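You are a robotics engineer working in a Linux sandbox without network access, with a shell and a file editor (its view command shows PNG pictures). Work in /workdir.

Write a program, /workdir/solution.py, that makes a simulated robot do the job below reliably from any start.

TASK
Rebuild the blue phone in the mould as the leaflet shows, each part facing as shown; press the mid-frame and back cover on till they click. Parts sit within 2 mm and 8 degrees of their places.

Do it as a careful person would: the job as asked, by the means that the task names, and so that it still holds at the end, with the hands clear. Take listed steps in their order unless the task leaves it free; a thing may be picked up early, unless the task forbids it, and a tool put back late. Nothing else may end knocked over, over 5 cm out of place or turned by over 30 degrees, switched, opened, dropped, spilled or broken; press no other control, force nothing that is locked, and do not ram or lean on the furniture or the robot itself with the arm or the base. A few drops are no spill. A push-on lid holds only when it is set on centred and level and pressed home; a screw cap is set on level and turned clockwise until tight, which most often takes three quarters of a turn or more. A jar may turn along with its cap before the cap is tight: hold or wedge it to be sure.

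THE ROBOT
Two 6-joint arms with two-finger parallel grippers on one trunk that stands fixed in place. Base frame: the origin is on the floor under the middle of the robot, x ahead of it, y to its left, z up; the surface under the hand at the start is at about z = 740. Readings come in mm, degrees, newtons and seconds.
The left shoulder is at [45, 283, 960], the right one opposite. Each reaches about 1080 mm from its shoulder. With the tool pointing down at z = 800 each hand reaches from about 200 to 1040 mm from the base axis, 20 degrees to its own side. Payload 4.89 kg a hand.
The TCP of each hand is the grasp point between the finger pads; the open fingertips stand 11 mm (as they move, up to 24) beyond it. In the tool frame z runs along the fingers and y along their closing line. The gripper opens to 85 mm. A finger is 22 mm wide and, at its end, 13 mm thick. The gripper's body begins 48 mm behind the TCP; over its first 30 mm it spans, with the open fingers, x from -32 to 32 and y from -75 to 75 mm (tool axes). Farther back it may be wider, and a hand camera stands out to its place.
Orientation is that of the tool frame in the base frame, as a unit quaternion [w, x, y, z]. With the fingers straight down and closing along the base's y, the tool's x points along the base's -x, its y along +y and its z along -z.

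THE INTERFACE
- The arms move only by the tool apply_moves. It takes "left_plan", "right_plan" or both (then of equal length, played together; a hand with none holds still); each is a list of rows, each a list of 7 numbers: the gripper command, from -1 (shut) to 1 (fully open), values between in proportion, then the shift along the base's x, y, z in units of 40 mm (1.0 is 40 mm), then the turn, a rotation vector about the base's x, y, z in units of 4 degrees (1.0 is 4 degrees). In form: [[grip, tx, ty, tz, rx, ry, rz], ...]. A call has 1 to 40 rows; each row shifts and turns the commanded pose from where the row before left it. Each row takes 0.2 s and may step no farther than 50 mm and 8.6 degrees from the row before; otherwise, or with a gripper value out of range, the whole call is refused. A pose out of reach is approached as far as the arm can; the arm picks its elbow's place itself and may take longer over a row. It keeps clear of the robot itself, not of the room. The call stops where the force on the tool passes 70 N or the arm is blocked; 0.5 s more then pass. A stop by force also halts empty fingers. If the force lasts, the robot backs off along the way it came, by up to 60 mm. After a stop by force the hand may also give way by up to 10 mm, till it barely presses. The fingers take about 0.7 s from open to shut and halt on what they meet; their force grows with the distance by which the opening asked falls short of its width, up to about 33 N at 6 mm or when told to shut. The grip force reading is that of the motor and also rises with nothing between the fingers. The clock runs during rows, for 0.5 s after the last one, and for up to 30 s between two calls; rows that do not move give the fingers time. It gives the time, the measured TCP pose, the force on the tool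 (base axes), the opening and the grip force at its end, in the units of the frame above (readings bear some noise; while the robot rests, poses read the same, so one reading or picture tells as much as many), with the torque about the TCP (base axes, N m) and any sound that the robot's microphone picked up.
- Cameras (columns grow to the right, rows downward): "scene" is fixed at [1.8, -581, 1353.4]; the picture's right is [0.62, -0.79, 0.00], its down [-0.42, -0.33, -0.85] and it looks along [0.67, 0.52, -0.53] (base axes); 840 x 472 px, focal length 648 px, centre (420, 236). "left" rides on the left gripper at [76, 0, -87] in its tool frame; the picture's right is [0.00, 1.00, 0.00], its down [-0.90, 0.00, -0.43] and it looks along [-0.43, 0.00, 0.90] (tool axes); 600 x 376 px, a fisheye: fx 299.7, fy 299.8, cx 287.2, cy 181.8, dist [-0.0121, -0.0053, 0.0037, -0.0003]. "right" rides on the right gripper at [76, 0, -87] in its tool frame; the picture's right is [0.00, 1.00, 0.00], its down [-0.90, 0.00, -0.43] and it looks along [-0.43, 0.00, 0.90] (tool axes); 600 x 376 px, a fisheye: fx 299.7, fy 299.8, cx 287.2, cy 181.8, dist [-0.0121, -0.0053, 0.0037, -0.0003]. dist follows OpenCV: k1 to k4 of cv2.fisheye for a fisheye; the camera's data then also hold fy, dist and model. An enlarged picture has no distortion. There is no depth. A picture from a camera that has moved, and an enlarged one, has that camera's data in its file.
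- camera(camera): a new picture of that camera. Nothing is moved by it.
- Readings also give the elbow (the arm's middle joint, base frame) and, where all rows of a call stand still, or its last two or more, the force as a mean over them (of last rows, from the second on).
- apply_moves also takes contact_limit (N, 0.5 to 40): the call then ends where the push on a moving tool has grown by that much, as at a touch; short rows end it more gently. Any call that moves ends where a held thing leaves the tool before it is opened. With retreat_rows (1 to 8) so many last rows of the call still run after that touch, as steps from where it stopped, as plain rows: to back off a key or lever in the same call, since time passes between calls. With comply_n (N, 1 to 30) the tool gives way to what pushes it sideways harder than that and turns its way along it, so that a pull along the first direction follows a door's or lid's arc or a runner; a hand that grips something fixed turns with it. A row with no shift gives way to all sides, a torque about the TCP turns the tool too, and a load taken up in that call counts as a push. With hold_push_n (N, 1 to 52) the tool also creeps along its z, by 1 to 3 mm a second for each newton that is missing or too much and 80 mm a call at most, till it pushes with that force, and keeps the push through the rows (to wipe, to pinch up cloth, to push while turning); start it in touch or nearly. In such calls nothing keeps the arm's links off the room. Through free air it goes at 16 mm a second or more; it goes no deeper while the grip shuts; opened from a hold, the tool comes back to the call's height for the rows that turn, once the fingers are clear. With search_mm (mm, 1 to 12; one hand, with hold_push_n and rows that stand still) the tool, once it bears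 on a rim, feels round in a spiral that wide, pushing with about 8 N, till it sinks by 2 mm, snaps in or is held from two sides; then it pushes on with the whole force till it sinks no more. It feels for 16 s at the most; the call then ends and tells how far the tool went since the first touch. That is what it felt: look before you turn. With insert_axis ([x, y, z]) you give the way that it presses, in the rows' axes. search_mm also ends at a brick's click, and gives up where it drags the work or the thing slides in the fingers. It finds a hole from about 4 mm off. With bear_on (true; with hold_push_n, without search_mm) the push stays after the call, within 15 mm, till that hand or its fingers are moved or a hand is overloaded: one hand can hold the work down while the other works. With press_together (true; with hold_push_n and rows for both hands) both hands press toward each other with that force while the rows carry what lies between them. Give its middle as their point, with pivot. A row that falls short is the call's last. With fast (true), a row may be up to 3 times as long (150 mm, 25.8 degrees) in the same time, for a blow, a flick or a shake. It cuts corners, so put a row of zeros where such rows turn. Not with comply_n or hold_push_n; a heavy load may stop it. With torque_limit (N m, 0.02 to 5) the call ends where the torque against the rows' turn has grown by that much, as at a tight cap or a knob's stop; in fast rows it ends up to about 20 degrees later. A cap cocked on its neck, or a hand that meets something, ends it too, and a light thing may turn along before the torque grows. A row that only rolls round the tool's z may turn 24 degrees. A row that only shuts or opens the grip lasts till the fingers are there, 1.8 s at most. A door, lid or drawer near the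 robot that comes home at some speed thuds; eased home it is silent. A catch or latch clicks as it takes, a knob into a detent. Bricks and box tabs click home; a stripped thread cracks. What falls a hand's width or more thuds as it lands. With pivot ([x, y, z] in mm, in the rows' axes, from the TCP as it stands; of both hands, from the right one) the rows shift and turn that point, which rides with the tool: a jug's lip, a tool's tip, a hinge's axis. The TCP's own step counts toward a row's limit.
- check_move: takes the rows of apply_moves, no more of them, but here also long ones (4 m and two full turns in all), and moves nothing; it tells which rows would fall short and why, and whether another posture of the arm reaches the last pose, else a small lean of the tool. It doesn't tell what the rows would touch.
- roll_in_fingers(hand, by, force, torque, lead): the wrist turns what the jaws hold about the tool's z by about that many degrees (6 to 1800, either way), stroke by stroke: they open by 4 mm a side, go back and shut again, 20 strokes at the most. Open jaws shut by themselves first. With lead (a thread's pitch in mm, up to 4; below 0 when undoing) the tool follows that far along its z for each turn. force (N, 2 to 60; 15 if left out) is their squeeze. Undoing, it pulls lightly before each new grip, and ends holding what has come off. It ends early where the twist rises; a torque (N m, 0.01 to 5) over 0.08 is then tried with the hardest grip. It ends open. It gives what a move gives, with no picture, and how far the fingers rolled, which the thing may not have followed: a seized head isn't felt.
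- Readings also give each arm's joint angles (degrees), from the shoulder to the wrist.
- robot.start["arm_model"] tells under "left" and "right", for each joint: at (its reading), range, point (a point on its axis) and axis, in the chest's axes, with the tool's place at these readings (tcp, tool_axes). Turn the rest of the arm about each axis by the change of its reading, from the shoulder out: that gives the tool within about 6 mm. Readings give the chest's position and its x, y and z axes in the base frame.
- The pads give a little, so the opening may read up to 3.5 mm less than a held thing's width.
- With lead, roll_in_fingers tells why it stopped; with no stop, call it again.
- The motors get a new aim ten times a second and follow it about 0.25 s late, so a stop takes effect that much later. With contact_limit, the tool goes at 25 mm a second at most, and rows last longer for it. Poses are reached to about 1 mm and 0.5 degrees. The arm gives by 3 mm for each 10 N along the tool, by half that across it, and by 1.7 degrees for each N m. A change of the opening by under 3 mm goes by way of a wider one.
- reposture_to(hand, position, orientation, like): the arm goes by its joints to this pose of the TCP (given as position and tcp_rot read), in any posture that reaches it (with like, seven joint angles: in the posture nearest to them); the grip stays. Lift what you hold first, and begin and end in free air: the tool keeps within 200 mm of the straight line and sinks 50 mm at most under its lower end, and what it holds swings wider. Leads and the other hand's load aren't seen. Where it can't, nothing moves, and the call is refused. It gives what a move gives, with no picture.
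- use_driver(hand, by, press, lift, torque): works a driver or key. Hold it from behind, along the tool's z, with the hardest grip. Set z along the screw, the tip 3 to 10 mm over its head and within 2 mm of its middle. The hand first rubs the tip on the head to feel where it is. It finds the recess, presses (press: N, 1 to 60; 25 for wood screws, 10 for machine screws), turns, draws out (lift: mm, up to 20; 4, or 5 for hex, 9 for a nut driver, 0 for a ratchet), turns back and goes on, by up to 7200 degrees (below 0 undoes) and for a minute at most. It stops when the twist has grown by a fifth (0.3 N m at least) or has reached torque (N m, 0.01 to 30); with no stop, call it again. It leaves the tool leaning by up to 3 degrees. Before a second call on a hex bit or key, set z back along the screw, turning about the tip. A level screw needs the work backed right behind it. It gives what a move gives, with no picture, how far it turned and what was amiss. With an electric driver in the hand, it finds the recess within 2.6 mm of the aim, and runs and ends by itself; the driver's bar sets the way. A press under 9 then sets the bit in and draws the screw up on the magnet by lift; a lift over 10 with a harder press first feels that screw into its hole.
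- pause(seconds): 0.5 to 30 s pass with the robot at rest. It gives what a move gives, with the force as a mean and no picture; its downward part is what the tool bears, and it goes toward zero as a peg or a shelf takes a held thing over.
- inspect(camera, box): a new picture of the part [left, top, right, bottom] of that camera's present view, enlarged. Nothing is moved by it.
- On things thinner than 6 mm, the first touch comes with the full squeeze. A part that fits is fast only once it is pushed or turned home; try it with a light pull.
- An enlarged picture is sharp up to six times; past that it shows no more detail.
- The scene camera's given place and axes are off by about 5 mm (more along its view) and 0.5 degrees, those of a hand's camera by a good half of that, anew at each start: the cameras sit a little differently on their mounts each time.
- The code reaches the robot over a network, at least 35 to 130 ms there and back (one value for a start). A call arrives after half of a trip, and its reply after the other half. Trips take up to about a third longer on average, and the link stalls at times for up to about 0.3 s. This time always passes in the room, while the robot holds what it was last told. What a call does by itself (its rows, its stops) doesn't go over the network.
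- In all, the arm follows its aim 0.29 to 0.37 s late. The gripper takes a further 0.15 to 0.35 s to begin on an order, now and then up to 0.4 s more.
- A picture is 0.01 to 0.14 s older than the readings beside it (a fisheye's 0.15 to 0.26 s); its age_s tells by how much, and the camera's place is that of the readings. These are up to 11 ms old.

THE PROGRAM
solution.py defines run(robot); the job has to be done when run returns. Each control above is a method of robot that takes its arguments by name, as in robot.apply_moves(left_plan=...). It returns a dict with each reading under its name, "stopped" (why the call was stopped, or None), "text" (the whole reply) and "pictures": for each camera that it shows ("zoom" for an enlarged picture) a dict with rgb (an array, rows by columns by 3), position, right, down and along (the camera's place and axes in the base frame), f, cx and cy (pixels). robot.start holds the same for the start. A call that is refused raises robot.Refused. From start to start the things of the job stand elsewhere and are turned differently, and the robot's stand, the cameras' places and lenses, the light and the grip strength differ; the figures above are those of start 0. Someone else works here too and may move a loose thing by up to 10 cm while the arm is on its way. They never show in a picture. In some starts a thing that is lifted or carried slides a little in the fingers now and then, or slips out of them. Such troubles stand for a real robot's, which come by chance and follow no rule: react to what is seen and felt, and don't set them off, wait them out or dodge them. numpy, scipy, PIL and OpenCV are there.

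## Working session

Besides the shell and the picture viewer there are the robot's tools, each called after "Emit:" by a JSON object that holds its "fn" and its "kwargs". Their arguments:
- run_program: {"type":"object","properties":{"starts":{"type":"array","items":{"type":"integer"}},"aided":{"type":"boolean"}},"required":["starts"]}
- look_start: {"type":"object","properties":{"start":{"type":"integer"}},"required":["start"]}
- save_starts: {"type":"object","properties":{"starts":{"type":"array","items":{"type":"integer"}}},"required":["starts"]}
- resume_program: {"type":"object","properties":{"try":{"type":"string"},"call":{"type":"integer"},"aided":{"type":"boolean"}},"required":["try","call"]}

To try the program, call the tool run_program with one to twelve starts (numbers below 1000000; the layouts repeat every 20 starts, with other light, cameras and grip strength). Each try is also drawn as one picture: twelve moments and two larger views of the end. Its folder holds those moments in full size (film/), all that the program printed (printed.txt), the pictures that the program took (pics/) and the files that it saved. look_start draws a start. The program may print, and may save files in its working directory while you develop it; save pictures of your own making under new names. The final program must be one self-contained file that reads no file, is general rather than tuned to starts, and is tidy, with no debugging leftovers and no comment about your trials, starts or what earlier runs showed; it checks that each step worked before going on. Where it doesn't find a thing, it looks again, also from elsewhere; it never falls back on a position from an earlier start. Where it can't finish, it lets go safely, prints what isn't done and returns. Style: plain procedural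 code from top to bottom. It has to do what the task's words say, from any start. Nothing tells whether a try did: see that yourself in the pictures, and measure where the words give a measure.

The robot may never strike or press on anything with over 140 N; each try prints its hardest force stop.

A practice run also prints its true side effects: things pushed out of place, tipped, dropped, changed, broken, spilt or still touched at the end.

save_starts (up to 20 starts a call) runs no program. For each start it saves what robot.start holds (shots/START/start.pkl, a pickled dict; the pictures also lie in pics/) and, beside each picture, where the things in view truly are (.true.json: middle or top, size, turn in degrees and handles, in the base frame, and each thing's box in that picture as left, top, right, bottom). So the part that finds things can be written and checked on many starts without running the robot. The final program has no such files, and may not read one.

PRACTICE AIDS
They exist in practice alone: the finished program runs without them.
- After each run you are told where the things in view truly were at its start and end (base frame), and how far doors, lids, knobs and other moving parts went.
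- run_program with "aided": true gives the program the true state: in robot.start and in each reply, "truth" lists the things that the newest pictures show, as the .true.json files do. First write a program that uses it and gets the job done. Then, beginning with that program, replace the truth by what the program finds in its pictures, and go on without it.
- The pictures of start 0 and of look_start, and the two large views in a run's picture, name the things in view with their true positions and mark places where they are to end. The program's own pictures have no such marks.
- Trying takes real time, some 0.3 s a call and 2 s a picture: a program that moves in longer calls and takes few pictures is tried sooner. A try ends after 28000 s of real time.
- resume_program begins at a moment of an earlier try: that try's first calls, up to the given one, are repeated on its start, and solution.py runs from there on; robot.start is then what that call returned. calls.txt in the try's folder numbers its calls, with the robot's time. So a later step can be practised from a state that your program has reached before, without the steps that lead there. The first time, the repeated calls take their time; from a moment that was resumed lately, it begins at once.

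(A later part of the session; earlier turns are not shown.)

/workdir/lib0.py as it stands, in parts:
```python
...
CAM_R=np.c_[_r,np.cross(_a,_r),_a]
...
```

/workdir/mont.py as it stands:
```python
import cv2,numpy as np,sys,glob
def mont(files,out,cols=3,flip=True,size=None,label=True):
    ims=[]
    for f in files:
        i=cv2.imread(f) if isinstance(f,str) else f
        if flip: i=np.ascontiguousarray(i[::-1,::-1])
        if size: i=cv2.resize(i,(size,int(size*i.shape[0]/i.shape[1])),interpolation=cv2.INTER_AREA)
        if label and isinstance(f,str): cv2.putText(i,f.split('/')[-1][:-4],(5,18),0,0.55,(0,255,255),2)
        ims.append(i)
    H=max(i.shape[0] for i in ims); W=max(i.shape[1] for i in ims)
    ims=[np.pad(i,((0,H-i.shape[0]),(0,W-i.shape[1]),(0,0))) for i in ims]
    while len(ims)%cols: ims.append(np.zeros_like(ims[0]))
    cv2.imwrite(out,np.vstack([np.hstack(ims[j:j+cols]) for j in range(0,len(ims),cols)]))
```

Emit:
{"fn": "run_program", "kwargs": {"starts": [0], "aided": true}}

```text
start 0: the program crashed; ended at 6 s after 4 calls; force stops 0; side effects: none; picture: runs/004_start0/film.png
truly, at the start (base frame, mm): pocketed screen frame middle [700.0, 294.0, 745.0], turned 162.0 degrees; blue logic board middle [532.0, -53.0, 748.0], turned 0.0 degrees; headphone jack module middle [468.0, -280.0, 742.0], turned 58.0 degrees; silver earpiece module middle [591.0, 70.0, 742.0], turned 90.0 degrees; square rear camera middle [682.0, -152.0, 746.0], turned 133.0 degrees; black and white loudspeaker middle [445.0, -71.0, 742.0], turned 173.0 degrees; green port board middle [437.0, 14.0, 742.0], turned 116.0 degrees; round vibration motor middle [519.0, 56.0, 742.0], turned 88.0 degrees; yellow-banded battery middle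 [611.0, -62.0, 749.0], turned -117.0 degrees; small mid-frame middle [579.0, 273.0, 749.0], turned -157.0 degrees; blue back cover middle [698.0, 85.0, 750.0], turned -158.0 degrees; orange narrow plug middle [527.0, 418.0, 743.0], turned -90.0 degrees; label middle [471.0, -440.0, 815.0], turned -90.0 degrees; label feeder middle [511.0, -440.0, 777.0], turned -90.0 degrees; orange wide plug middle [527.0, 482.0, 744.0], turned -90.0 degrees; orange test lead middle [421.0, 450.0, 742.0]
truly, at the end (base frame, mm): pocketed screen frame middle [700.0, 294.0, 745.0], turned 162.0 degrees; blue logic board middle [532.0, -53.0, 748.0], turned 0.0 degrees; headphone jack module middle [468.0, -280.0, 742.0], turned 58.0 degrees; silver earpiece module middle [591.0, 70.0, 742.0], turned 90.0 degrees; square rear camera middle [682.0, -152.0, 746.0], turned 133.0 degrees; black and white loudspeaker middle [445.0, -71.0, 742.0], turned 173.0 degrees; green port board middle [437.0, 14.0, 742.0], turned 116.0 degrees; round vibration motor middle [519.0, 56.0, 742.0], turned 88.0 degrees; yellow-banded battery middle [611.0, -62.0, 749.0], turned -117.0 degrees; small mid-frame middle [579.0, 273.0, 749.0], turned -157.0 degrees; blue back cover middle [698.0, 85.0, 750.0], turned -158.0 degrees; leaflet middle [886.0, -17.0, 873.0], turned -94.0 degrees; label middle [471.0, -440.0, 815.0], turned -90.0 degrees; label feeder middle [511.0, -440.0, 777.0], turned -90.0 degrees; mailer left inner wall middle [445.0, -568.0, 741.0], turned to 0.0 degrees (shut 90.0, open 0.0); mailer left wall top middle [445.0, -600.0, 741.0], turned to 0.0 degrees (shut 90.0, open 0.0)
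truly, parts that move: mailer left inner wall turns from 90 (shut) to 0 (open) degrees: 0 at the start, 0 to 0 on the way, 0 at the end; mailer left wall top turns from 90 (shut) to 0 (open) degrees: 0 at the start, 0 to 0 on the way, 0 at the end
Traceback (most recent call last):
  File "solution.py", line 55, in run
    view(h,M,dist,yaw,tilt); z=shot(h,M,95*200/dist+10,'mould'); print(yaw,tilt,S.r['left_position'],S.r['left_tcp_rot'],z['position'],S.r['left_joint angles'],round(time.time()-t0))
                               ~~~~^^^^^^^^^^^^^^^^^^^^^^^^^^^^
  File "solution.py", line 41, in shot
    z=dict(r['pictures']['zoom']); z['tag']=tag; z['tcp']=pose(h); z['hand']=h; z['opening']=r[h+'_opening']; z['joints']=r[h+'_joint angles']; z['truth']=r.get('truth')
                                                          ~~~~^^^
  File "solution.py", line 9, in pose
    def pose(h): return np.array(S.r[h+'_position']),quatR(S.r[h+'_tcp_rot'])
                                 ~~~^^^^^^^^^^^^^^^
KeyError: 'left_position'
```

```bash
cd /workdir; ls runs/004*; cat runs/004*/printed.txt
```

```text
calls.txt
film
film.png
pics
printed.txt
solution.py
Traceback (most recent call last):
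  File "solution.py", line 55, in run
    view(h,M,dist,yaw,tilt); z=shot(h,M,95*200/dist+10,'mould'); print(yaw,tilt,S.r['left_position'],S.r['left_tcp_rot'],z['position'],S.r['left_joint angles'],round(time.time()-t0))
                               ~~~~^^^^^^^^^^^^^^^^^^^^^^^^^^^^
  File "solution.py", line 41, in shot
    z=dict(r['pictures']['zoom']); z['tag']=tag; z['tcp']=pose(h); z['hand']=h; z['opening']=r[h+'_opening']; z['joints']=r[h+'_joint angles']; z['truth']=r.get('truth')
                                                          ~~~~^^^
  File "solution.py", line 9, in pose
    def pose(h): return np.array(S.r[h+'_position']),quatR(S.r[h+'_tcp_rot'])
                                 ~~~^^^^^^^^^^^^^^^
KeyError: 'left_position'
```

```bash
cd /workdir; sed -i '/^    S.r=r$/d; s/z\[.opening.\]=r\[/z["opening"]=S.r[/; s/z\[.joints.\]=r\[/z["joints"]=S.r[/' lib0.py solution.py; grep -n "opening" solution.py
```

```text
40:    z=dict(r['pictures']['zoom']); z['tag']=tag; z['tcp']=pose(h); z['hand']=h; z["opening"]=S.r[h+'_opening']; z["joints"]=S.r[h+'_joint angles']; z['truth']=r.get('truth')
```

Emit:
{"fn": "run_program", "kwargs": {"starts": [0], "aided": true}}

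```text
start 0: the program ran to its end; ended at 74 s after 70 calls; force stops 0; side effects: none; picture: runs/005_start0/film.png
truly, at the start (base frame, mm): pocketed screen frame middle [700.0, 294.0, 745.0], turned 162.0 degrees; blue logic board middle [532.0, -53.0, 748.0], turned 0.0 degrees; headphone jack module middle [468.0, -280.0, 742.0], turned 58.0 degrees; silver earpiece module middle [591.0, 70.0, 742.0], turned 90.0 degrees; square rear camera middle [682.0, -152.0, 746.0], turned 133.0 degrees; black and white loudspeaker middle [445.0, -71.0, 742.0], turned 173.0 degrees; green port board middle [437.0, 14.0, 742.0], turned 116.0 degrees; round vibration motor middle [519.0, 56.0, 742.0], turned 88.0 degrees; yellow-banded battery middle [611.0, -62.0, 749.0], turned -117.0 degrees; small mid-frame middle [579.0, 273.0, 749.0], turned -157.0 degrees; blue back cover middle [698.0, 85.0, 750.0], turned -158.0 degrees; orange narrow plug middle [527.0, 418.0, 743.0], turned -90.0 degrees; label middle [471.0, -440.0, 815.0], turned -90.0 degrees; label feeder middle [511.0, -440.0, 777.0], turned -90.0 degrees; orange wide plug middle [527.0, 482.0, 744.0], turned -90.0 degrees; orange test lead middle [421.0, 450.0, 742.0]
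truly, at the end (base frame, mm): pocketed screen frame middle [700.0, 294.0, 745.0], turned 162.0 degrees; blue logic board middle [532.0, -53.0, 748.0], turned 0.0 degrees; headphone jack module middle [468.0, -280.0, 742.0], turned 58.0 degrees; silver earpiece module middle [591.0, 70.0, 742.0], turned 90.0 degrees; square rear camera middle [682.0, -152.0, 746.0], turned 133.0 degrees; black and white loudspeaker middle [445.0, -71.0, 742.0], turned 173.0 degrees; green port board middle [437.0, 14.0, 742.0], turned 116.0 degrees; round vibration motor middle [519.0, 56.0, 742.0], turned 88.0 degrees; yellow-banded battery middle [611.0, -62.0, 749.0], turned -117.0 degrees; small mid-frame middle [579.0, 273.0, 749.0], turned -157.0 degrees; blue back cover middle [698.0, 85.0, 750.0], turned -158.0 degrees; label middle [471.0, -440.0, 815.0], turned -90.0 degrees; leaflet middle [886.0, -17.0, 873.0], turned -94.0 degrees; label feeder middle [511.0, -440.0, 777.0], turned -90.0 degrees; mailer left inner wall middle [445.0, -568.0, 741.0], turned to 0.0 degrees (shut 90.0, open 0.0); mailer left wall top middle [445.0, -600.0, 741.0], turned to 0.0 degrees (shut 90.0, open 0.0)
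truly, parts that move: mailer left inner wall turns from 90 (shut) to 0 (open) degrees: 0 at the start, 0 to 0 on the way, 0 at the end; mailer left wall top turns from 90 (shut) to 0 (open) degrees: 0 at the start, 0 to 0 on the way, 0 at the end; mailer left back ear turns from 90 (shut) to 0 (open) degrees: 0 at the start, 0 to 0 on the way, 0 at the end
2 990.9] [25.1, 27.5, 0.0, 91.6, 119.0, 90.3, -35.0] 13
-60 40 [584.6, 24.6, 837.7] [0.109, 0.498, 0.858, -0.063] [535.9 106.3 901.5] [21.9, 29.8, 0.0, 105.2, 146.6, 81.1, -37.4] 15
-120 0 [582.0, -26.9, 842.9] [-0.109, 0.845, 0.489, 0.189] [ 5.981e+02 -4.000e-01  9.529e+02] [37.9, 40.2, 0.0, 83.4, 119.9, 115.0, -81.1] 18
-120 25 [616.0, 30.5, 903.2] [-0.003, 0.865, 0.501, 0.005] [653.4  93.9 989.9] [23.9, 30.8, 0.0, 86.7, 117.6, 90.6, -96.0] 20
-120 40 [610.9, 23.3, 834.7] [0.061, 0.86, 0.495, -0.109] [658.6 105.  899.2] [19.2, 35.4, 0.0, 90.9, 123.5, 75.9, -101.2] 22
0 0 [629.3, 0.3, 843.0] [-0.222, 0.001, 0.975, 0.002] [596.7  -1.3 954.5] [22.3, 49.5, 0.0, 60.4, 85.9, 80.8, 20.2] 25
0 25 [561.1, -1.7, 903.9] [-0.002, 0.002, 1.0, 0.0] [485.1  -2.2 990.4] [28.1, 27.8, 0.0, 91.1, 118.8, 89.8, 28.0] 27
0 40 [571.1, 1.4, 836.2] [0.129, -0.002, 0.992, 0.0] [ 4.763e+02 -8.000e-01  9.004e+02] [30.4, 31.6, 0.0, 102.7, 147.1, 97.3, 29.9] 30
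60 0 [614.6, 26.9, 842.4] [-0.193, -0.487, 0.844, -0.113] [599.7  -1.2 953.1] [15.1, 35.9, 0.0, 90.3, 119.3, 65.0, 73.5] 32
60 25 [581.0, -30.5, 901.6] [-0.003, -0.501, 0.865, -0.002] [543.  -97.5 990.7] [29.6, 32.0, 0.0, 84.5, 116.5, 89.6, 89.8] 35
60 40 [584.1, -23.9, 836.9] [0.109, -0.495, 0.86, 0.063] [ 536.7 -107.   900.2] [34.1, 38.4, 0.0, 85.9, 123.1, 104.4, 94.0] 37
120 0 [583.0, 26.6, 845.0] [0.108, 0.844, -0.489, 0.191] [598.4  -1.7 955. ] [19.0, 28.5, 0.0, 112.4, 160.7, 73.7, 141.7] 40
120 25 [614.9, -31.9, 902.5] [0.007, 0.866, -0.501, 0.004] [651.6 -95.4 989.5] [28.0, 35.0, 0.0, 79.9, 115.4, 89.2, 148.1] 42
120 40 [611.2, -22.6, 834.9] [-0.065, 0.86, -0.495, -0.109] [ 660.3 -106.1  899.5] [30.4, 45.0, 0.0, 70.6, 103.1, 97.3, 151.4] 44
170 0 [588.5, -6.6, 839.7] [-0.018, 0.955, -0.287, 0.072] [638.2 -47.7 934.7] [28.8, 33.4, 0.0, 96.0, 137.1, 93.7, 175.2] 47
170 25 [590.4, -4.3, 841.0] [-0.014, 0.957, -0.282, 0.069] [641.2 -45.2 935.3] [28.5, 33.3, 0.0, 95.7, 136.5, 93.3, 175.4] 49
170 40 [591.3, -2.8, 841.7] [-0.013, 0.957, -0.282, 0.064] [643.5 -43.9 935.3] [28.2, 33.5, 0.0, 95.1, 135.5, 93.0, 175.2] 51
[591.3, -2.8, 841.7] [-0.014, 0.957, -0.282, 0.064] [0.4, -0.1, 0.0]
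[591.3, -2.8, 841.7] [-0.014, 0.957, -0.282, 0.064] [-0.9, -0.2, 0.4]
[591.3, -2.8, 841.7] [-0.014, 0.957, -0.282, 0.064] [-0.1, 1.0, -0.4]
[591.3, -2.8, 841.7] [-0.014, 0.957, -0.282, 0.064] [0.3, 0.0, 0.1]
[591.3, -2.8, 841.7] [-0.013, 0.957, -0.282, 0.064] [-0.2, -0.3, -0.3]
[591.3, -2.8, 841.7] [-0.014, 0.957, -0.282, 0.064] [-0.5, 0.8, 1.4]
```

```bash
cd /workdir; ls runs/005*; cat runs/005*/printed.txt
```

```text
calls.txt
film
film.png
log.pkl
pics
printed.txt
solution.py
0 0 [629.2, 1.2, 843.8] [-0.22, 0.0, 0.975, -0.001] [598.1   1.1 954.8] [22.2, 49.3, 0.0, 60.8, 86.3, 80.6, 20.1] 4
0 25 [563.4, -0.6, 901.7] [-0.004, 0.0, 1.0, -0.001] [486.4  -1.2 988.8] [28.0, 28.1, 0.0, 90.9, 118.6, 89.7, 28.1] 6
0 40 [570.5, -0.2, 836.2] [0.124, -0.001, 0.992, 0.0] [475.5  -2.2 901.2] [30.4, 31.6, 0.0, 102.5, 146.4, 97.2, 29.7] 8
-60 0 [613.0, -26.7, 842.1] [-0.19, 0.486, 0.846, 0.111] [ 5.963e+02 -7.000e-01  9.539e+02] [32.1, 51.7, 0.0, 56.6, 85.5, 101.7, -25.4] 10
-60 25 [581.5, 28.5, 903.0] [-0.003, 0.5, 0.866, 0.004] [543.1  94.2 990.9] [25.1, 27.5, 0.0, 91.6, 119.0, 90.3, -35.0] 13
-60 40 [584.6, 24.6, 837.7] [0.109, 0.498, 0.858, -0.063] [535.9 106.3 901.5] [21.9, 29.8, 0.0, 105.2, 146.6, 81.1, -37.4] 15
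-120 0 [582.0, -26.9, 842.9] [-0.109, 0.845, 0.489, 0.189] [ 5.981e+02 -4.000e-01  9.529e+02] [37.9, 40.2, 0.0, 83.4, 119.9, 115.0, -81.1] 18
-120 25 [616.0, 30.5, 903.2] [-0.003, 0.865, 0.501, 0.005] [653.4  93.9 989.9] [23.9, 30.8, 0.0, 86.7, 117.6, 90.6, -96.0] 20
-120 40 [610.9, 23.3, 834.7] [0.061, 0.86, 0.495, -0.109] [658.6 105.  899.2] [19.2, 35.4, 0.0, 90.9, 123.5, 75.9, -101.2] 22
0 0 [629.3, 0.3, 843.0] [-0.222, 0.001, 0.975, 0.002] [596.7  -1.3 954.5] [22.3, 49.5, 0.0, 60.4, 85.9, 80.8, 20.2] 25
0 25 [561.1, -1.7, 903.9] [-0.002, 0.002, 1.0, 0.0] [485.1  -2.2 990.4] [28.1, 27.8, 0.0, 91.1, 118.8, 89.8, 28.0] 27
0 40 [571.1, 1.4, 836.2] [0.129, -0.002, 0.992, 0.0] [ 4.763e+02 -8.000e-01  9.004e+02] [30.4, 31.6, 0.0, 102.7, 147.1, 97.3, 29.9] 30
60 0 [614.6, 26.9, 842.4] [-0.193, -0.487, 0.844, -0.113] [599.7  -1.2 953.1] [15.1, 35.9, 0.0, 90.3, 119.3, 65.0, 73.5] 32
60 25 [581.0, -30.5, 901.6] [-0.003, -0.501, 0.865, -0.002] [543.  -97.5 990.7] [29.6, 32.0, 0.0, 84.5, 116.5, 89.6, 89.8] 35
60 40 [584.1, -23.9, 836.9] [0.109, -0.495, 0.86, 0.063] [ 536.7 -107.   900.2] [34.1, 38.4, 0.0, 85.9, 123.1, 104.4, 94.0] 37
120 0 [583.0, 26.6, 845.0] [0.108, 0.844, -0.489, 0.191] [598.4  -1.7 955. ] [19.0, 28.5, 0.0, 112.4, 160.7, 73.7, 141.7] 40
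120 25 [614.9, -31.9, 902.5] [0.007, 0.866, -0.501, 0.004] [651.6 -95.4 989.5] [28.0, 35.0, 0.0, 79.9, 115.4, 89.2, 148.1] 42
120 40 [611.2, -22.6, 834.9] [-0.065, 0.86, -0.495, -0.109] [ 660.3 -106.1  899.5] [30.4, 45.0, 0.0, 70.6, 103.1, 97.3, 151.4] 44
170 0 [588.5, -6.6, 839.7] [-0.018, 0.955, -0.287, 0.072] [638.2 -47.7 934.7] [28.8, 33.4, 0.0, 96.0, 137.1, 93.7, 175.2] 47
170 25 [590.4, -4.3, 841.0] [-0.014, 0.957, -0.282, 0.069] [641.2 -45.2 935.3] [28.5, 33.3, 0.0, 95.7, 136.5, 93.3, 175.4] 49
170 40 [591.3, -2.8, 841.7] [-0.013, 0.957, -0.282, 0.064] [643.5 -43.9 935.3] [28.2, 33.5, 0.0, 95.1, 135.5, 93.0, 175.2] 51
[591.3, -2.8, 841.7] [-0.014, 0.957, -0.282, 0.064] [0.4, -0.1, 0.0]
[591.3, -2.8, 841.7] [-0.014, 0.957, -0.282, 0.064] [-0.9, -0.2, 0.4]
[591.3, -2.8, 841.7] [-0.014, 0.957, -0.282, 0.064] [-0.1, 1.0, -0.4]
[591.3, -2.8, 841.7] [-0.014, 0.957, -0.282, 0.064] [0.3, 0.0, 0.1]
[591.3, -2.8, 841.7] [-0.013, 0.957, -0.282, 0.064] [-0.2, -0.3, -0.3]
[591.3, -2.8, 841.7] [-0.014, 0.957, -0.282, 0.064] [-0.5, 0.8, 1.4]
```

```bash
cd /workdir; python -c "
from mont import *
f=sorted(glob.glob('runs/005_start0/pics/*zoom.png'))
mont([f[i] for i in (0,1,2,5,8,14)],'v/a.png')
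import pickle
from lib0 import *
L=pickle.load(open('runs/005_start0/log.pkl','rb'))
for z in L:
    p,R=z['tcp']; Rc=np.c_[z['right'],z['down'],z['along']]
    print((R.T@(z['position']-p)).round(2),Rot.from_matrix(CAM_R.T@R.T@Rc).as_rotvec(degrees=True).round(2),z['f'],z['cx'],z['cy'])
"
```

```text
[ 75.75  -0.3  -86.89] [ 0.14  0.09 -0.01] 780.8 306.8 302.2
[ 77.69  -0.77 -86.48] [ 0.1   0.02 -0.11] 1018.2 296.9 300.9
[ 76.08  -1.83 -86.39] [ 0.15 -0.07 -0.07] 739.5 300.5 299.1
[ 75.87  -1.   -87.73] [ 0.15 -0.05  0.02] 782.2 300.3 299.3
[ 7.69e+01 -6.00e-02 -8.72e+01] [-0.11 -0.12  0.2 ] 1023.6 304.4 310.6
[ 76.15  -1.73 -85.53] [ 0.   -0.    0.07] 737.9 303.4 305.2
[ 74.88   0.82 -86.34] [ 0.18  0.14 -0.18] 780.8 300.5 305.6
[ 74.61   0.88 -85.84] [0.04 0.09 0.04] 1024.4 304.4 299.1
[ 7.567e+01 -2.000e-02 -8.593e+01] [ 0.08  0.12 -0.05] 739.1 297.3 299.3
[ 77.66  -1.31 -86.4 ] [-0.05 -0.01 -0.  ] 781.7 303.6 302.2
[ 76.34  -0.8  -86.2 ] [ 0.06 -0.14 -0.15] 1024.4 292.9 299.1
[ 75.24  -1.86 -86.31] [ 0.29  0.05 -0.11] 737.5 309.6 305.2
[ 76.87  -1.45 -85.76] [ 0.05 -0.05  0.01] 781.7 297.4 302.2
[ 77.66  -0.42 -88.54] [ 0.11  0.1  -0.06] 1025.2 300.8 298.9
[ 76.83  -0.72 -85.19] [0.13 0.09 0.16] 738.7 300.5 302.1
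[ 76.21   0.25 -85.61] [ 0.16  0.12 -0.04] 781.7 297.4 299.1
[ 74.55   0.54 -85.97] [ 0.12 -0.   -0.21] 1022.8 312.1 291.4
[ 77.49  -0.81 -86.89] [ 0.17  0.03 -0.14] 738.7 300.5 302.1
[ 7.572e+01 -1.000e-02 -8.632e+01] [ 0.1   0.02 -0.07] 777.2 322.2 299.1
[ 76.09   0.87 -85.76] [ 0.12 -0.14 -0.03] 1017.4 313.9 302.8
[ 76.51   0.74 -85.56] [-0.01 -0.14 -0.01] 737.9 303.4 305.2
```

View /workdir/v/a.png

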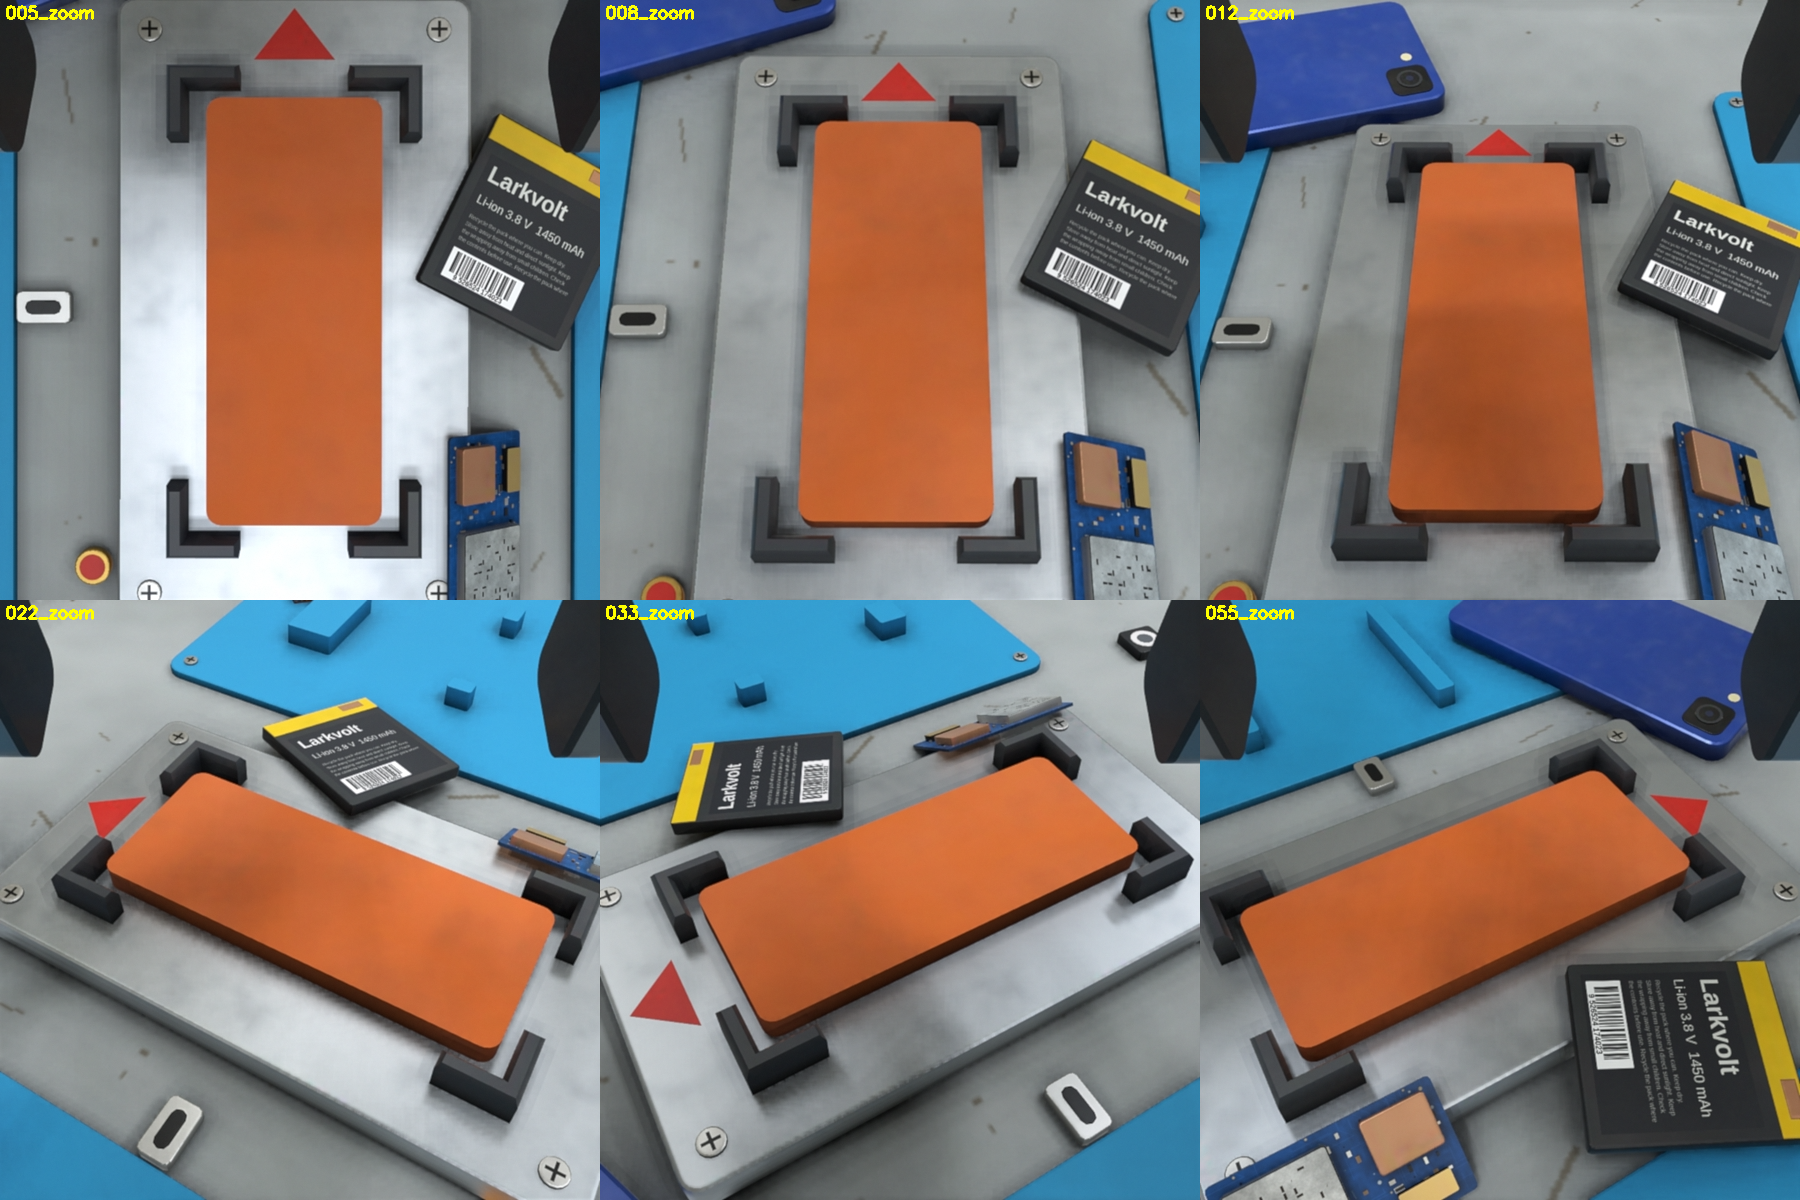

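```bash
cd /workdir; cat > eng.py <<'EOF'
"offline measuring engine"
import numpy as np, cv2, pickle
from scipy.spatial.transform import Rotation as Rot
from scipy.ndimage import gaussian_filter1d
def T(p=(0,0,0),rv=(0,0,0)):
    M=np.eye(4); M[:3,:3]=Rot.from_rotvec(rv,degrees=True).as_matrix(); M[:3,3]=p; return M
def T6(v): return T(v[:3],v[3:])
def v6(M): return np.r_[M[:3,3],Rot.from_matrix(M[:3,:3]).as_rotvec(degrees=True)]
inv=np.linalg.inv
def ap(M,P): return P@M[:3,:3].T+M[:3,3]
def camT(z):
    M=np.eye(4); M[:3,:3]=Rot.from_matrix(np.c_[z['right'],z['down'],z['along']]).as_matrix(); M[:3,3]=z['position']; return M
def pix(z,Pc): return np.c_[z['cx']+z['f']*Pc[:,0]/Pc[:,2]-.5,z['cy']+z['f']*Pc[:,1]/Pc[:,2]-.5]
def rect(x,y,w,h,r=0,n=3):
    if r<=0: return np.array([[x+w/2,y+h/2],[x-w/2,y+h/2],[x-w/2,y-h/2],[x+w/2,y-h/2]])
    out=[]
    for k,(sx,sy) in enumerate([(1,1),(-1,1),(-1,-1),(1,-1)]):
        a=np.radians(90*k+np.linspace(0,90,n+1)); out.append(np.c_[x+sx*(w/2-r)+r*np.cos(a),y+sy*(h/2-r)+r*np.sin(a)])
    return np.vstack(out)
def disc(x,y,d,n=16):
    a=np.arange(n)*2*np.pi/n; return np.c_[x+d/2*np.cos(a),y+d/2*np.sin(a)]
def planes(pr):
    poly,z0,z1=pr[:3]; e=np.roll(poly,-1,0)-poly; n=np.c_[e[:,1],-e[:,0]]; n/=np.linalg.norm(n,axis=1)[:,None]
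    A=np.vstack([[0,0,1],[0,0,-1],np.c_[n,0*n[:,0]]]); b=np.r_[z1,-z0,(n*poly).sum(1)]; return A,b
def cast(model,eye,D):
    t=np.full(len(D),np.inf); col=np.full((len(D),3),np.nan)
    for pr in model:
        A,b=planes(pr); den=D@A.T; den[np.abs(den)<1e-12]=1e-12; tt=(b-A@eye)/den
        tin=np.where(den<0,tt,-np.inf); k=tin.argmax(1); ti=tin.max(1); to=np.where(den>0,tt,np.inf).min(1)
        hit=(ti<=to)&(ti<t)&(ti>0); t[hit]=ti[hit]
        col[hit]=np.outer(np.where(k[hit]==0,1,.55),pr[3])
    return t,col
def segs(model):
    a=[];b=[];use=[]
    for pr in model:
        poly,z0,z1=pr[:3]; fl=pr[4] if len(pr)>4 else 'tb'
        q=np.roll(poly,-1,0); o=np.ones((len(poly),1))
        if 't' in fl: a.append(np.c_[poly,z1*o]); b.append(np.c_[q,z1*o])
        if 'b' in fl: a.append(np.c_[poly,z0*o]); b.append(np.c_[q,z0*o])
    return np.vstack(a),np.vstack(b)
def sampling(model,sp):
    a,b=segs(model); L=np.linalg.norm(b-a,axis=1); I=[];F=[]
    for i,l in enumerate(L):
        n=int(max(1,round(l/sp))) if l>sp*.3 else 0
        I+=[i]*n; F+=list((np.arange(n)+.5)/max(n,1))
    return np.array(I),np.array(F)
def points(model,I,F):
    a,b=segs(model); d=b[I]-a[I]; return a[I]+F[:,None]*d, d/np.linalg.norm(d,axis=1)[:,None]
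def match(z,M,model,P,Tn,rng):
    "M: object->camera. rng in mm"
    eye=inv(M)[:3,3]; D=P-eye; dist=np.linalg.norm(D,axis=1); D=D/dist[:,None]
    N=np.cross(D,Tn); N/=np.linalg.norm(N,axis=1)[:,None]+1e-9
    e=.12
    t1,c1=cast(model,eye,(P+e*N-eye)/dist[:,None]); t2,c2=cast(model,eye,(P-e*N-eye)/dist[:,None])
    vis=np.maximum(t1,t2)>dist-.6; vis&=np.minimum(t1,t2)>dist-1.0
    C=c1-c2; unk=np.isnan(C[:,0]); C[unk]=0; mag=np.linalg.norm(C,axis=1); vis&=unk|(mag>12)
    uv=pix(z,ap(M,P)); tv=pix(z,ap(M,P+.01*Tn))-uv; n=np.c_[tv[:,1],-tv[:,0]]; n/=np.linalg.norm(n,axis=1)[:,None]+1e-12
    n*=np.sign(((pix(z,ap(M,P+.01*N))-uv)*n).sum(1))[:,None]
    H,W=z['rgb'].shape[:2]; vis&=(uv[:,0]>3)&(uv[:,0]<W-4)&(uv[:,1]>3)&(uv[:,1]<H-4)
    r=max(2.,rng*z['f']/dist.mean()); s=np.arange(-np.ceil(r)-3,np.ceil(r)+3.1,.5)
    if 'img' not in z: z['img']=cv2.GaussianBlur(z['rgb'].astype(np.float32),(0,0),.8)
    G=(uv[:,None]+s[None,:,None]*n[:,None]).astype(np.float32)
    prof=cv2.remap(z['img'],G[...,0],G[...,1],cv2.INTER_LINEAR,borderMode=cv2.BORDER_REPLICATE)
    g=gaussian_filter1d(prof,1.5,axis=1,order=1)*2
    resp=np.where(unk[:,None],np.linalg.norm(g,axis=2),np.einsum('nsc,nc->ns',g,C/(mag[:,None]+1e-9)))
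    pk=np.zeros_like(resp); pk[:,1:-1]=resp[:,1:-1]*((resp[:,1:-1]>=resp[:,:-2])&(resp[:,1:-1]>resp[:,2:]))
    pk*=(np.abs(s)<=r)*np.exp(-.5*(s/r)**2)
    k=np.clip(pk.argmax(1),1,len(s)-2); i=np.arange(len(P)); y0,y1,y2=resp[i,k-1],resp[i,k],resp[i,k+1]
    off=s[k]+.5*np.clip(.5*(y0-y2)/(y0-2*y1+y2-1e-9),-1,1)
    ok=vis&(pk[i,k]>4)
    return dict(vis=vis,ok=ok,uv=uv,n=n,q=uv+off[:,None]*n,w=np.minimum(1,y1/15),off=off)
def draw(z,m,scale=1):
    im=cv2.resize(z['rgb'][...,::-1],None,fx=scale,fy=scale,interpolation=cv2.INTER_CUBIC)
    for u,v,o in zip(m['uv'],m['vis'],m['ok']):
        if v: cv2.circle(im,tuple(np.int32(((u+.5)*scale-.5)*16)),14,(0,255,0) if o else (0,0,255),-1,cv2.LINE_AA,4)
    return im
def ortho(z,M,zp,ext,s):
    "M object->camera; image of plane z=zp; ext=(x0,x1,y0,y1); y up"
    xs=np.arange(ext[0],ext[1],1/s)+.5/s; ys=np.arange(ext[3],ext[2],-1/s)-.5/s; X,Y=np.meshgrid(xs,ys)
    uv=pix(z,ap(M,np.c_[X.ravel(),Y.ravel(),np.full(X.size,zp)])).reshape(*X.shape,2).astype(np.float32)
    return cv2.remap(z['rgb'],uv[...,0],uv[...,1],cv2.INTER_CUBIC)[...,::-1].copy()
def grid(im,ext,s,step=5):
    im=im.copy(); H,W=im.shape[:2]; ov=im.copy()
    for x in np.arange(np.ceil(ext[0]/step)*step,ext[1],step):
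        u=int((x-ext[0])*s); cv2.line(ov,(u,0),(u,H),(0,255,255),1); cv2.putText(im,f'{x:g}',(u+1,12),0,.4,(0,0,255),1)
    for y in np.arange(np.ceil(ext[2]/step)*step,ext[3],step):
        v=int((ext[3]-y)*s); cv2.line(ov,(0,v),(W,v),(0,255,255),1); cv2.putText(im,f'{y:g}',(0,v-1),0,.4,(0,0,255),1)
    return cv2.addWeighted(im,.75,ov,.25,0)
def fit(views,build,par,free,Ms,rngs,sp=1.,prior=None,verbose=True):
    """per-view object->camera poses Ms and the free parameters; prior keeps camera distances"""
    par=dict(par); Ms=[M.copy() for M in Ms]; M0=[M.copy() for M in (prior or Ms)]
    for it,(rng,usepar) in enumerate(rngs):
        model=build(par); I,F=sampling(model,sp); P,Tn=points(model,I,F); fr=free if usepar else []
        dP=[]
        for k in fr:
            q=dict(par); q[k]+=.01; dP.append((points(build(q),I,F)[0]-P)/.01)
        nv=len(views); n=len(fr)+6*nv; A=np.zeros((n,n)); g=np.zeros(n); ms=[]; rs=[]
        for j,(z,M) in enumerate(zip(views,Ms)):
            m=match(z,M,model,P,Tn,rng); ms.append(m); ok=m['ok']; Pk=P[ok]; nn=m['n'][ok]
            f=lambda Q,M=M:(pix(z,ap(M,Q))*nn).sum(1)
            sc=z['f']/np.linalg.norm(M[:3,3]); r=m['off'][ok]/sc; f0=f(Pk)
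            J=[(f(Pk+.01*d[ok])-f0)/.01 for d in dP]+[(f(ap(T6(np.eye(6)[k]*.01),Pk))-f0)/.01 for k in range(6)]
            J=np.array(J).T/sc; w=m['w'][ok]/(1+(r/(rng*.3))**2)/(.1+rng*.2)**2
            idx=np.r_[np.arange(len(fr)),len(fr)+6*j+np.arange(6)]
            A[np.ix_(idx,idx)]+=J.T@(w[:,None]*J); g[idx]+=J.T@(w*r); rs.append(np.median(np.abs(r)))
            d=v6(inv(M)@M0[j]); W=1/np.array([1.5,1.5,1.5,.3,.3,.3])**2*(1 if prior else .02); ii=idx[len(fr):]
            A[ii,ii]+=W; g[ii]+=W*d
        A[np.arange(len(fr)),np.arange(len(fr))]+=3
        x=np.linalg.solve(A,g)
        for k,v in zip(fr,x): par[k]+=v
        Ms=[M@T6(x[len(fr)+6*j:][:6]) for j,M in enumerate(Ms)]
    if verbose: print('res mm',np.round(rs,3)); print({k:round(float(v),2) for k,v in par.items()})
    return par,Ms,ms
EOF
cat > m_mould.py <<'EOF'
from eng import *
from mont import mont
L=pickle.load(open('runs/005_start0/log.pkl','rb'))[:19]
def build(p):
    m=[(rect(0,0,p['W'],p['L'],5),-9,0,(170,170,175),'t'),(rect(0,0,p['pw'],p['pl'],p['pr']),0,p['ph'],(210,100,45),'t'),
       (np.array([[p['tw']/2,p['t0']],[0,p['t1']],[-p['tw']/2,p['t0']]]),0,.05,(205,45,45),'t')]
    for sx in (-1,1):
        for sy in (-1,1):
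            m.append((rect(sx*(p['ox']+p['ix'])/2,sy*(p['oy']+p['ey'])/2,p['ox']-p['ix'],p['oy']-p['ey']),0,p['lh'],(60,60,64)))
            m.append((rect(sx*(p['ox']+p['ex'])/2,sy*(p['oy']+p['iy'])/2,p['ox']-p['ex'],p['oy']-p['iy']),0,p['lh'],(60,60,64)))
    return m
par=dict(W=92,L=168,pw=45,pl=110,pr=4,ph=6,tw=21,t0=67,t1=80,ox=32.3,ix=28.3,oy=63.3,iy=59.3,ey=44,ex=14,lh=8)
O=T([598,0.5,749],[0,0,-90])
if __name__=='__main__':
    Ms=[inv(camT(z))@O for z in L]
    b0=lambda p:[q[:4]+('',) if i not in (1,2) else q for i,q in enumerate(build(p))]
    par,Ms,ms=fit(L,b0,par,['pw','pl','t0','t1','tw'],Ms,[(5,0),(4,0),(3,0),(2,0),(2,1),(1,1),(1,1)],sp=1.5)
    par,Ms,ms=fit(L,build,par,[k for k in par if k!='pl'],Ms,[(1.5,1),(1,1),(1,1),(.7,1),(.5,1),(.5,1),(.4,1)],sp=1.5)
    mont([draw(L[i],ms[i]) for i in (0,1,2,5,8,14)],'v/a.png')
    pickle.dump((par,Ms),open('mould_fit.pkl','wb'))
    from scipy.optimize import least_squares
    import lib0
    CAM=np.eye(4); CAM[:3,:3]=lib0.CAM_R; CAM[:3,3]=lib0.CAM_P
    def tcp(z):
        M=np.eye(4); M[:3,3]=z['tcp'][0]; M[:3,:3]=z['tcp'][1]; return M@CAM
    for name,fn in (('picture',camT),('tcp',tcp)):
        def res(x):
            out=[]
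            for z,M in zip(L,Ms):
                M=M.copy(); M[:3,3]*=1+x[12]/100
                E=O@T6(x[6:12])@inv(M)@inv(T6(x[:6])); C=fn(z); 
                out.append(np.r_[(E@inv(CAM))[:3,3]-(C@inv(CAM))[:3,3],v6(inv(C)@E)[3:]*6])
            return np.ravel(out)
        r=least_squares(res,np.zeros(13)); print(name,r.x.round(2)); R=r.fun.reshape(-1,6)/[1,1,1,6,6,6]; print(R.std(0).round(2)); print(R.round(2))
EOF
python m_mould.py
```

```text
res mm [0.017 0.02  0.071 0.07  0.037 0.14  0.041 0.059 0.222 0.019 0.028 0.078
 0.027 0.037 0.059 0.012 0.018 0.087 0.011]
{'W': 92.0, 'L': 168.0, 'pw': 45.05, 'pl': 109.97, 'pr': 4.0, 'ph': 6.0, 'tw': 21.4, 't0': 66.38, 't1': 79.9, 'ox': 32.3, 'ix': 28.3, 'oy': 63.3, 'iy': 59.3, 'ey': 44.0, 'ex': 14.0, 'lh': 8.0}
res mm [0.037 0.048 0.103 0.202 0.074 0.211 0.139 0.069 0.128 0.032 0.055 0.106
 0.042 0.074 0.102 0.027 0.057 0.151 0.038]
{'W': 92.56, 'L': 167.92, 'pw': 45.11, 'pl': 109.97, 'pr': 3.59, 'ph': 6.93, 'tw': 21.46, 't0': 66.91, 't1': 80.5, 'ox': 32.53, 'ix': 29.1, 'oy': 62.95, 'iy': 59.74, 'ey': 44.72, 'ex': 14.45, 'lh': 8.44}
picture [ 2.93 -0.36 15.82 -0.13 -0.51  1.67 -0.28 -3.75  1.98 -0.05 -0.38 -1.95
 -7.58]
[2.39 3.48 4.18 0.83 1.92 0.38]
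[[ -0.04  -2.01   3.74   0.31   0.34   0.24]
 [  2.28  -0.27  -2.22   0.12   0.12   0.26]
 [ -1.16   2.03   2.2    0.1   -0.59  -0.19]
 [  0.91   5.48  -4.55  -0.93  -2.34   0.52]
 [  2.94   3.02  -2.53   0.08  -0.41  -0.13]
 [ -0.39 -10.65  -5.27   2.42   6.25   0.3 ]
 [  1.5   -0.02  -7.05  -1.47  -0.65   0.32]
 [ -1.69   2.58   7.38  -0.37  -0.5   -0.54]
 [ -0.13   6.46  -0.91  -1.12   1.48   0.39]
 [  1.36  -0.68   4.48   0.33   0.36   0.22]
 [  2.29   1.    -2.44   0.04   0.15   0.2 ]
 [ -1.42   0.96   2.19   0.09  -0.84  -0.37]
 [  3.87  -2.41   4.8    0.78   0.88   0.19]
 [  1.7   -0.25  -3.03   0.08  -0.67   0.04]
 [  1.22  -2.56   3.51   0.95  -0.87  -0.55]
 [ -0.46  -0.36   4.46   0.25   0.96   0.24]
 [ -2.59  -1.03  -4.96  -0.57  -0.06  -0.1 ]
 [ -5.38  -2.05  -3.69  -0.75  -4.2   -1.02]
 [ -4.81   0.74   3.9   -0.34   0.58  -0.03]]
tcp [ 2.51 -0.72 17.81 -0.02 -0.47  1.62 -1.15 -3.57  2.16 -0.07 -0.34 -1.93
 -8.34]
[2.43 3.5  4.1  0.81 1.92 0.39]
[[  0.58  -1.01   4.09   0.37   0.43   0.26]
 [  1.08   0.12  -2.42   0.13   0.15   0.2 ]
 [ -1.04   1.22   2.27   0.17  -0.66  -0.19]
 [  0.75   5.31  -3.33  -0.84  -2.43   0.56]
 [  2.87   3.97  -1.74  -0.09  -0.55   0.1 ]
 [ -1.47 -10.79  -5.71   2.37   6.23   0.41]
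 [  2.54  -0.71  -7.47  -1.36  -0.58   0.17]
 [ -1.23   1.15   6.51  -0.4   -0.48  -0.48]
 [  0.22   6.58  -1.01  -1.11   1.55   0.36]
 [  0.41  -0.88   5.3    0.21   0.35   0.25]
 [  2.5    1.06  -2.9    0.02   0.02   0.1 ]
 [ -0.63   0.38   2.18   0.29  -0.78  -0.41]
 [  4.67  -2.94   4.69   0.69   0.83   0.23]
 [  1.13  -0.59  -1.23   0.06  -0.57   0.03]
 [  1.45  -2.27   2.24   0.95  -0.78  -0.33]
 [ -0.67  -0.41   3.86   0.26   1.03   0.23]
 [ -4.02   0.78  -5.73  -0.61  -0.1   -0.28]
 [ -4.11  -2.45  -3.51  -0.74  -4.2   -1.14]
 [ -5.04   1.47   3.91  -0.38   0.55  -0.07]]
```

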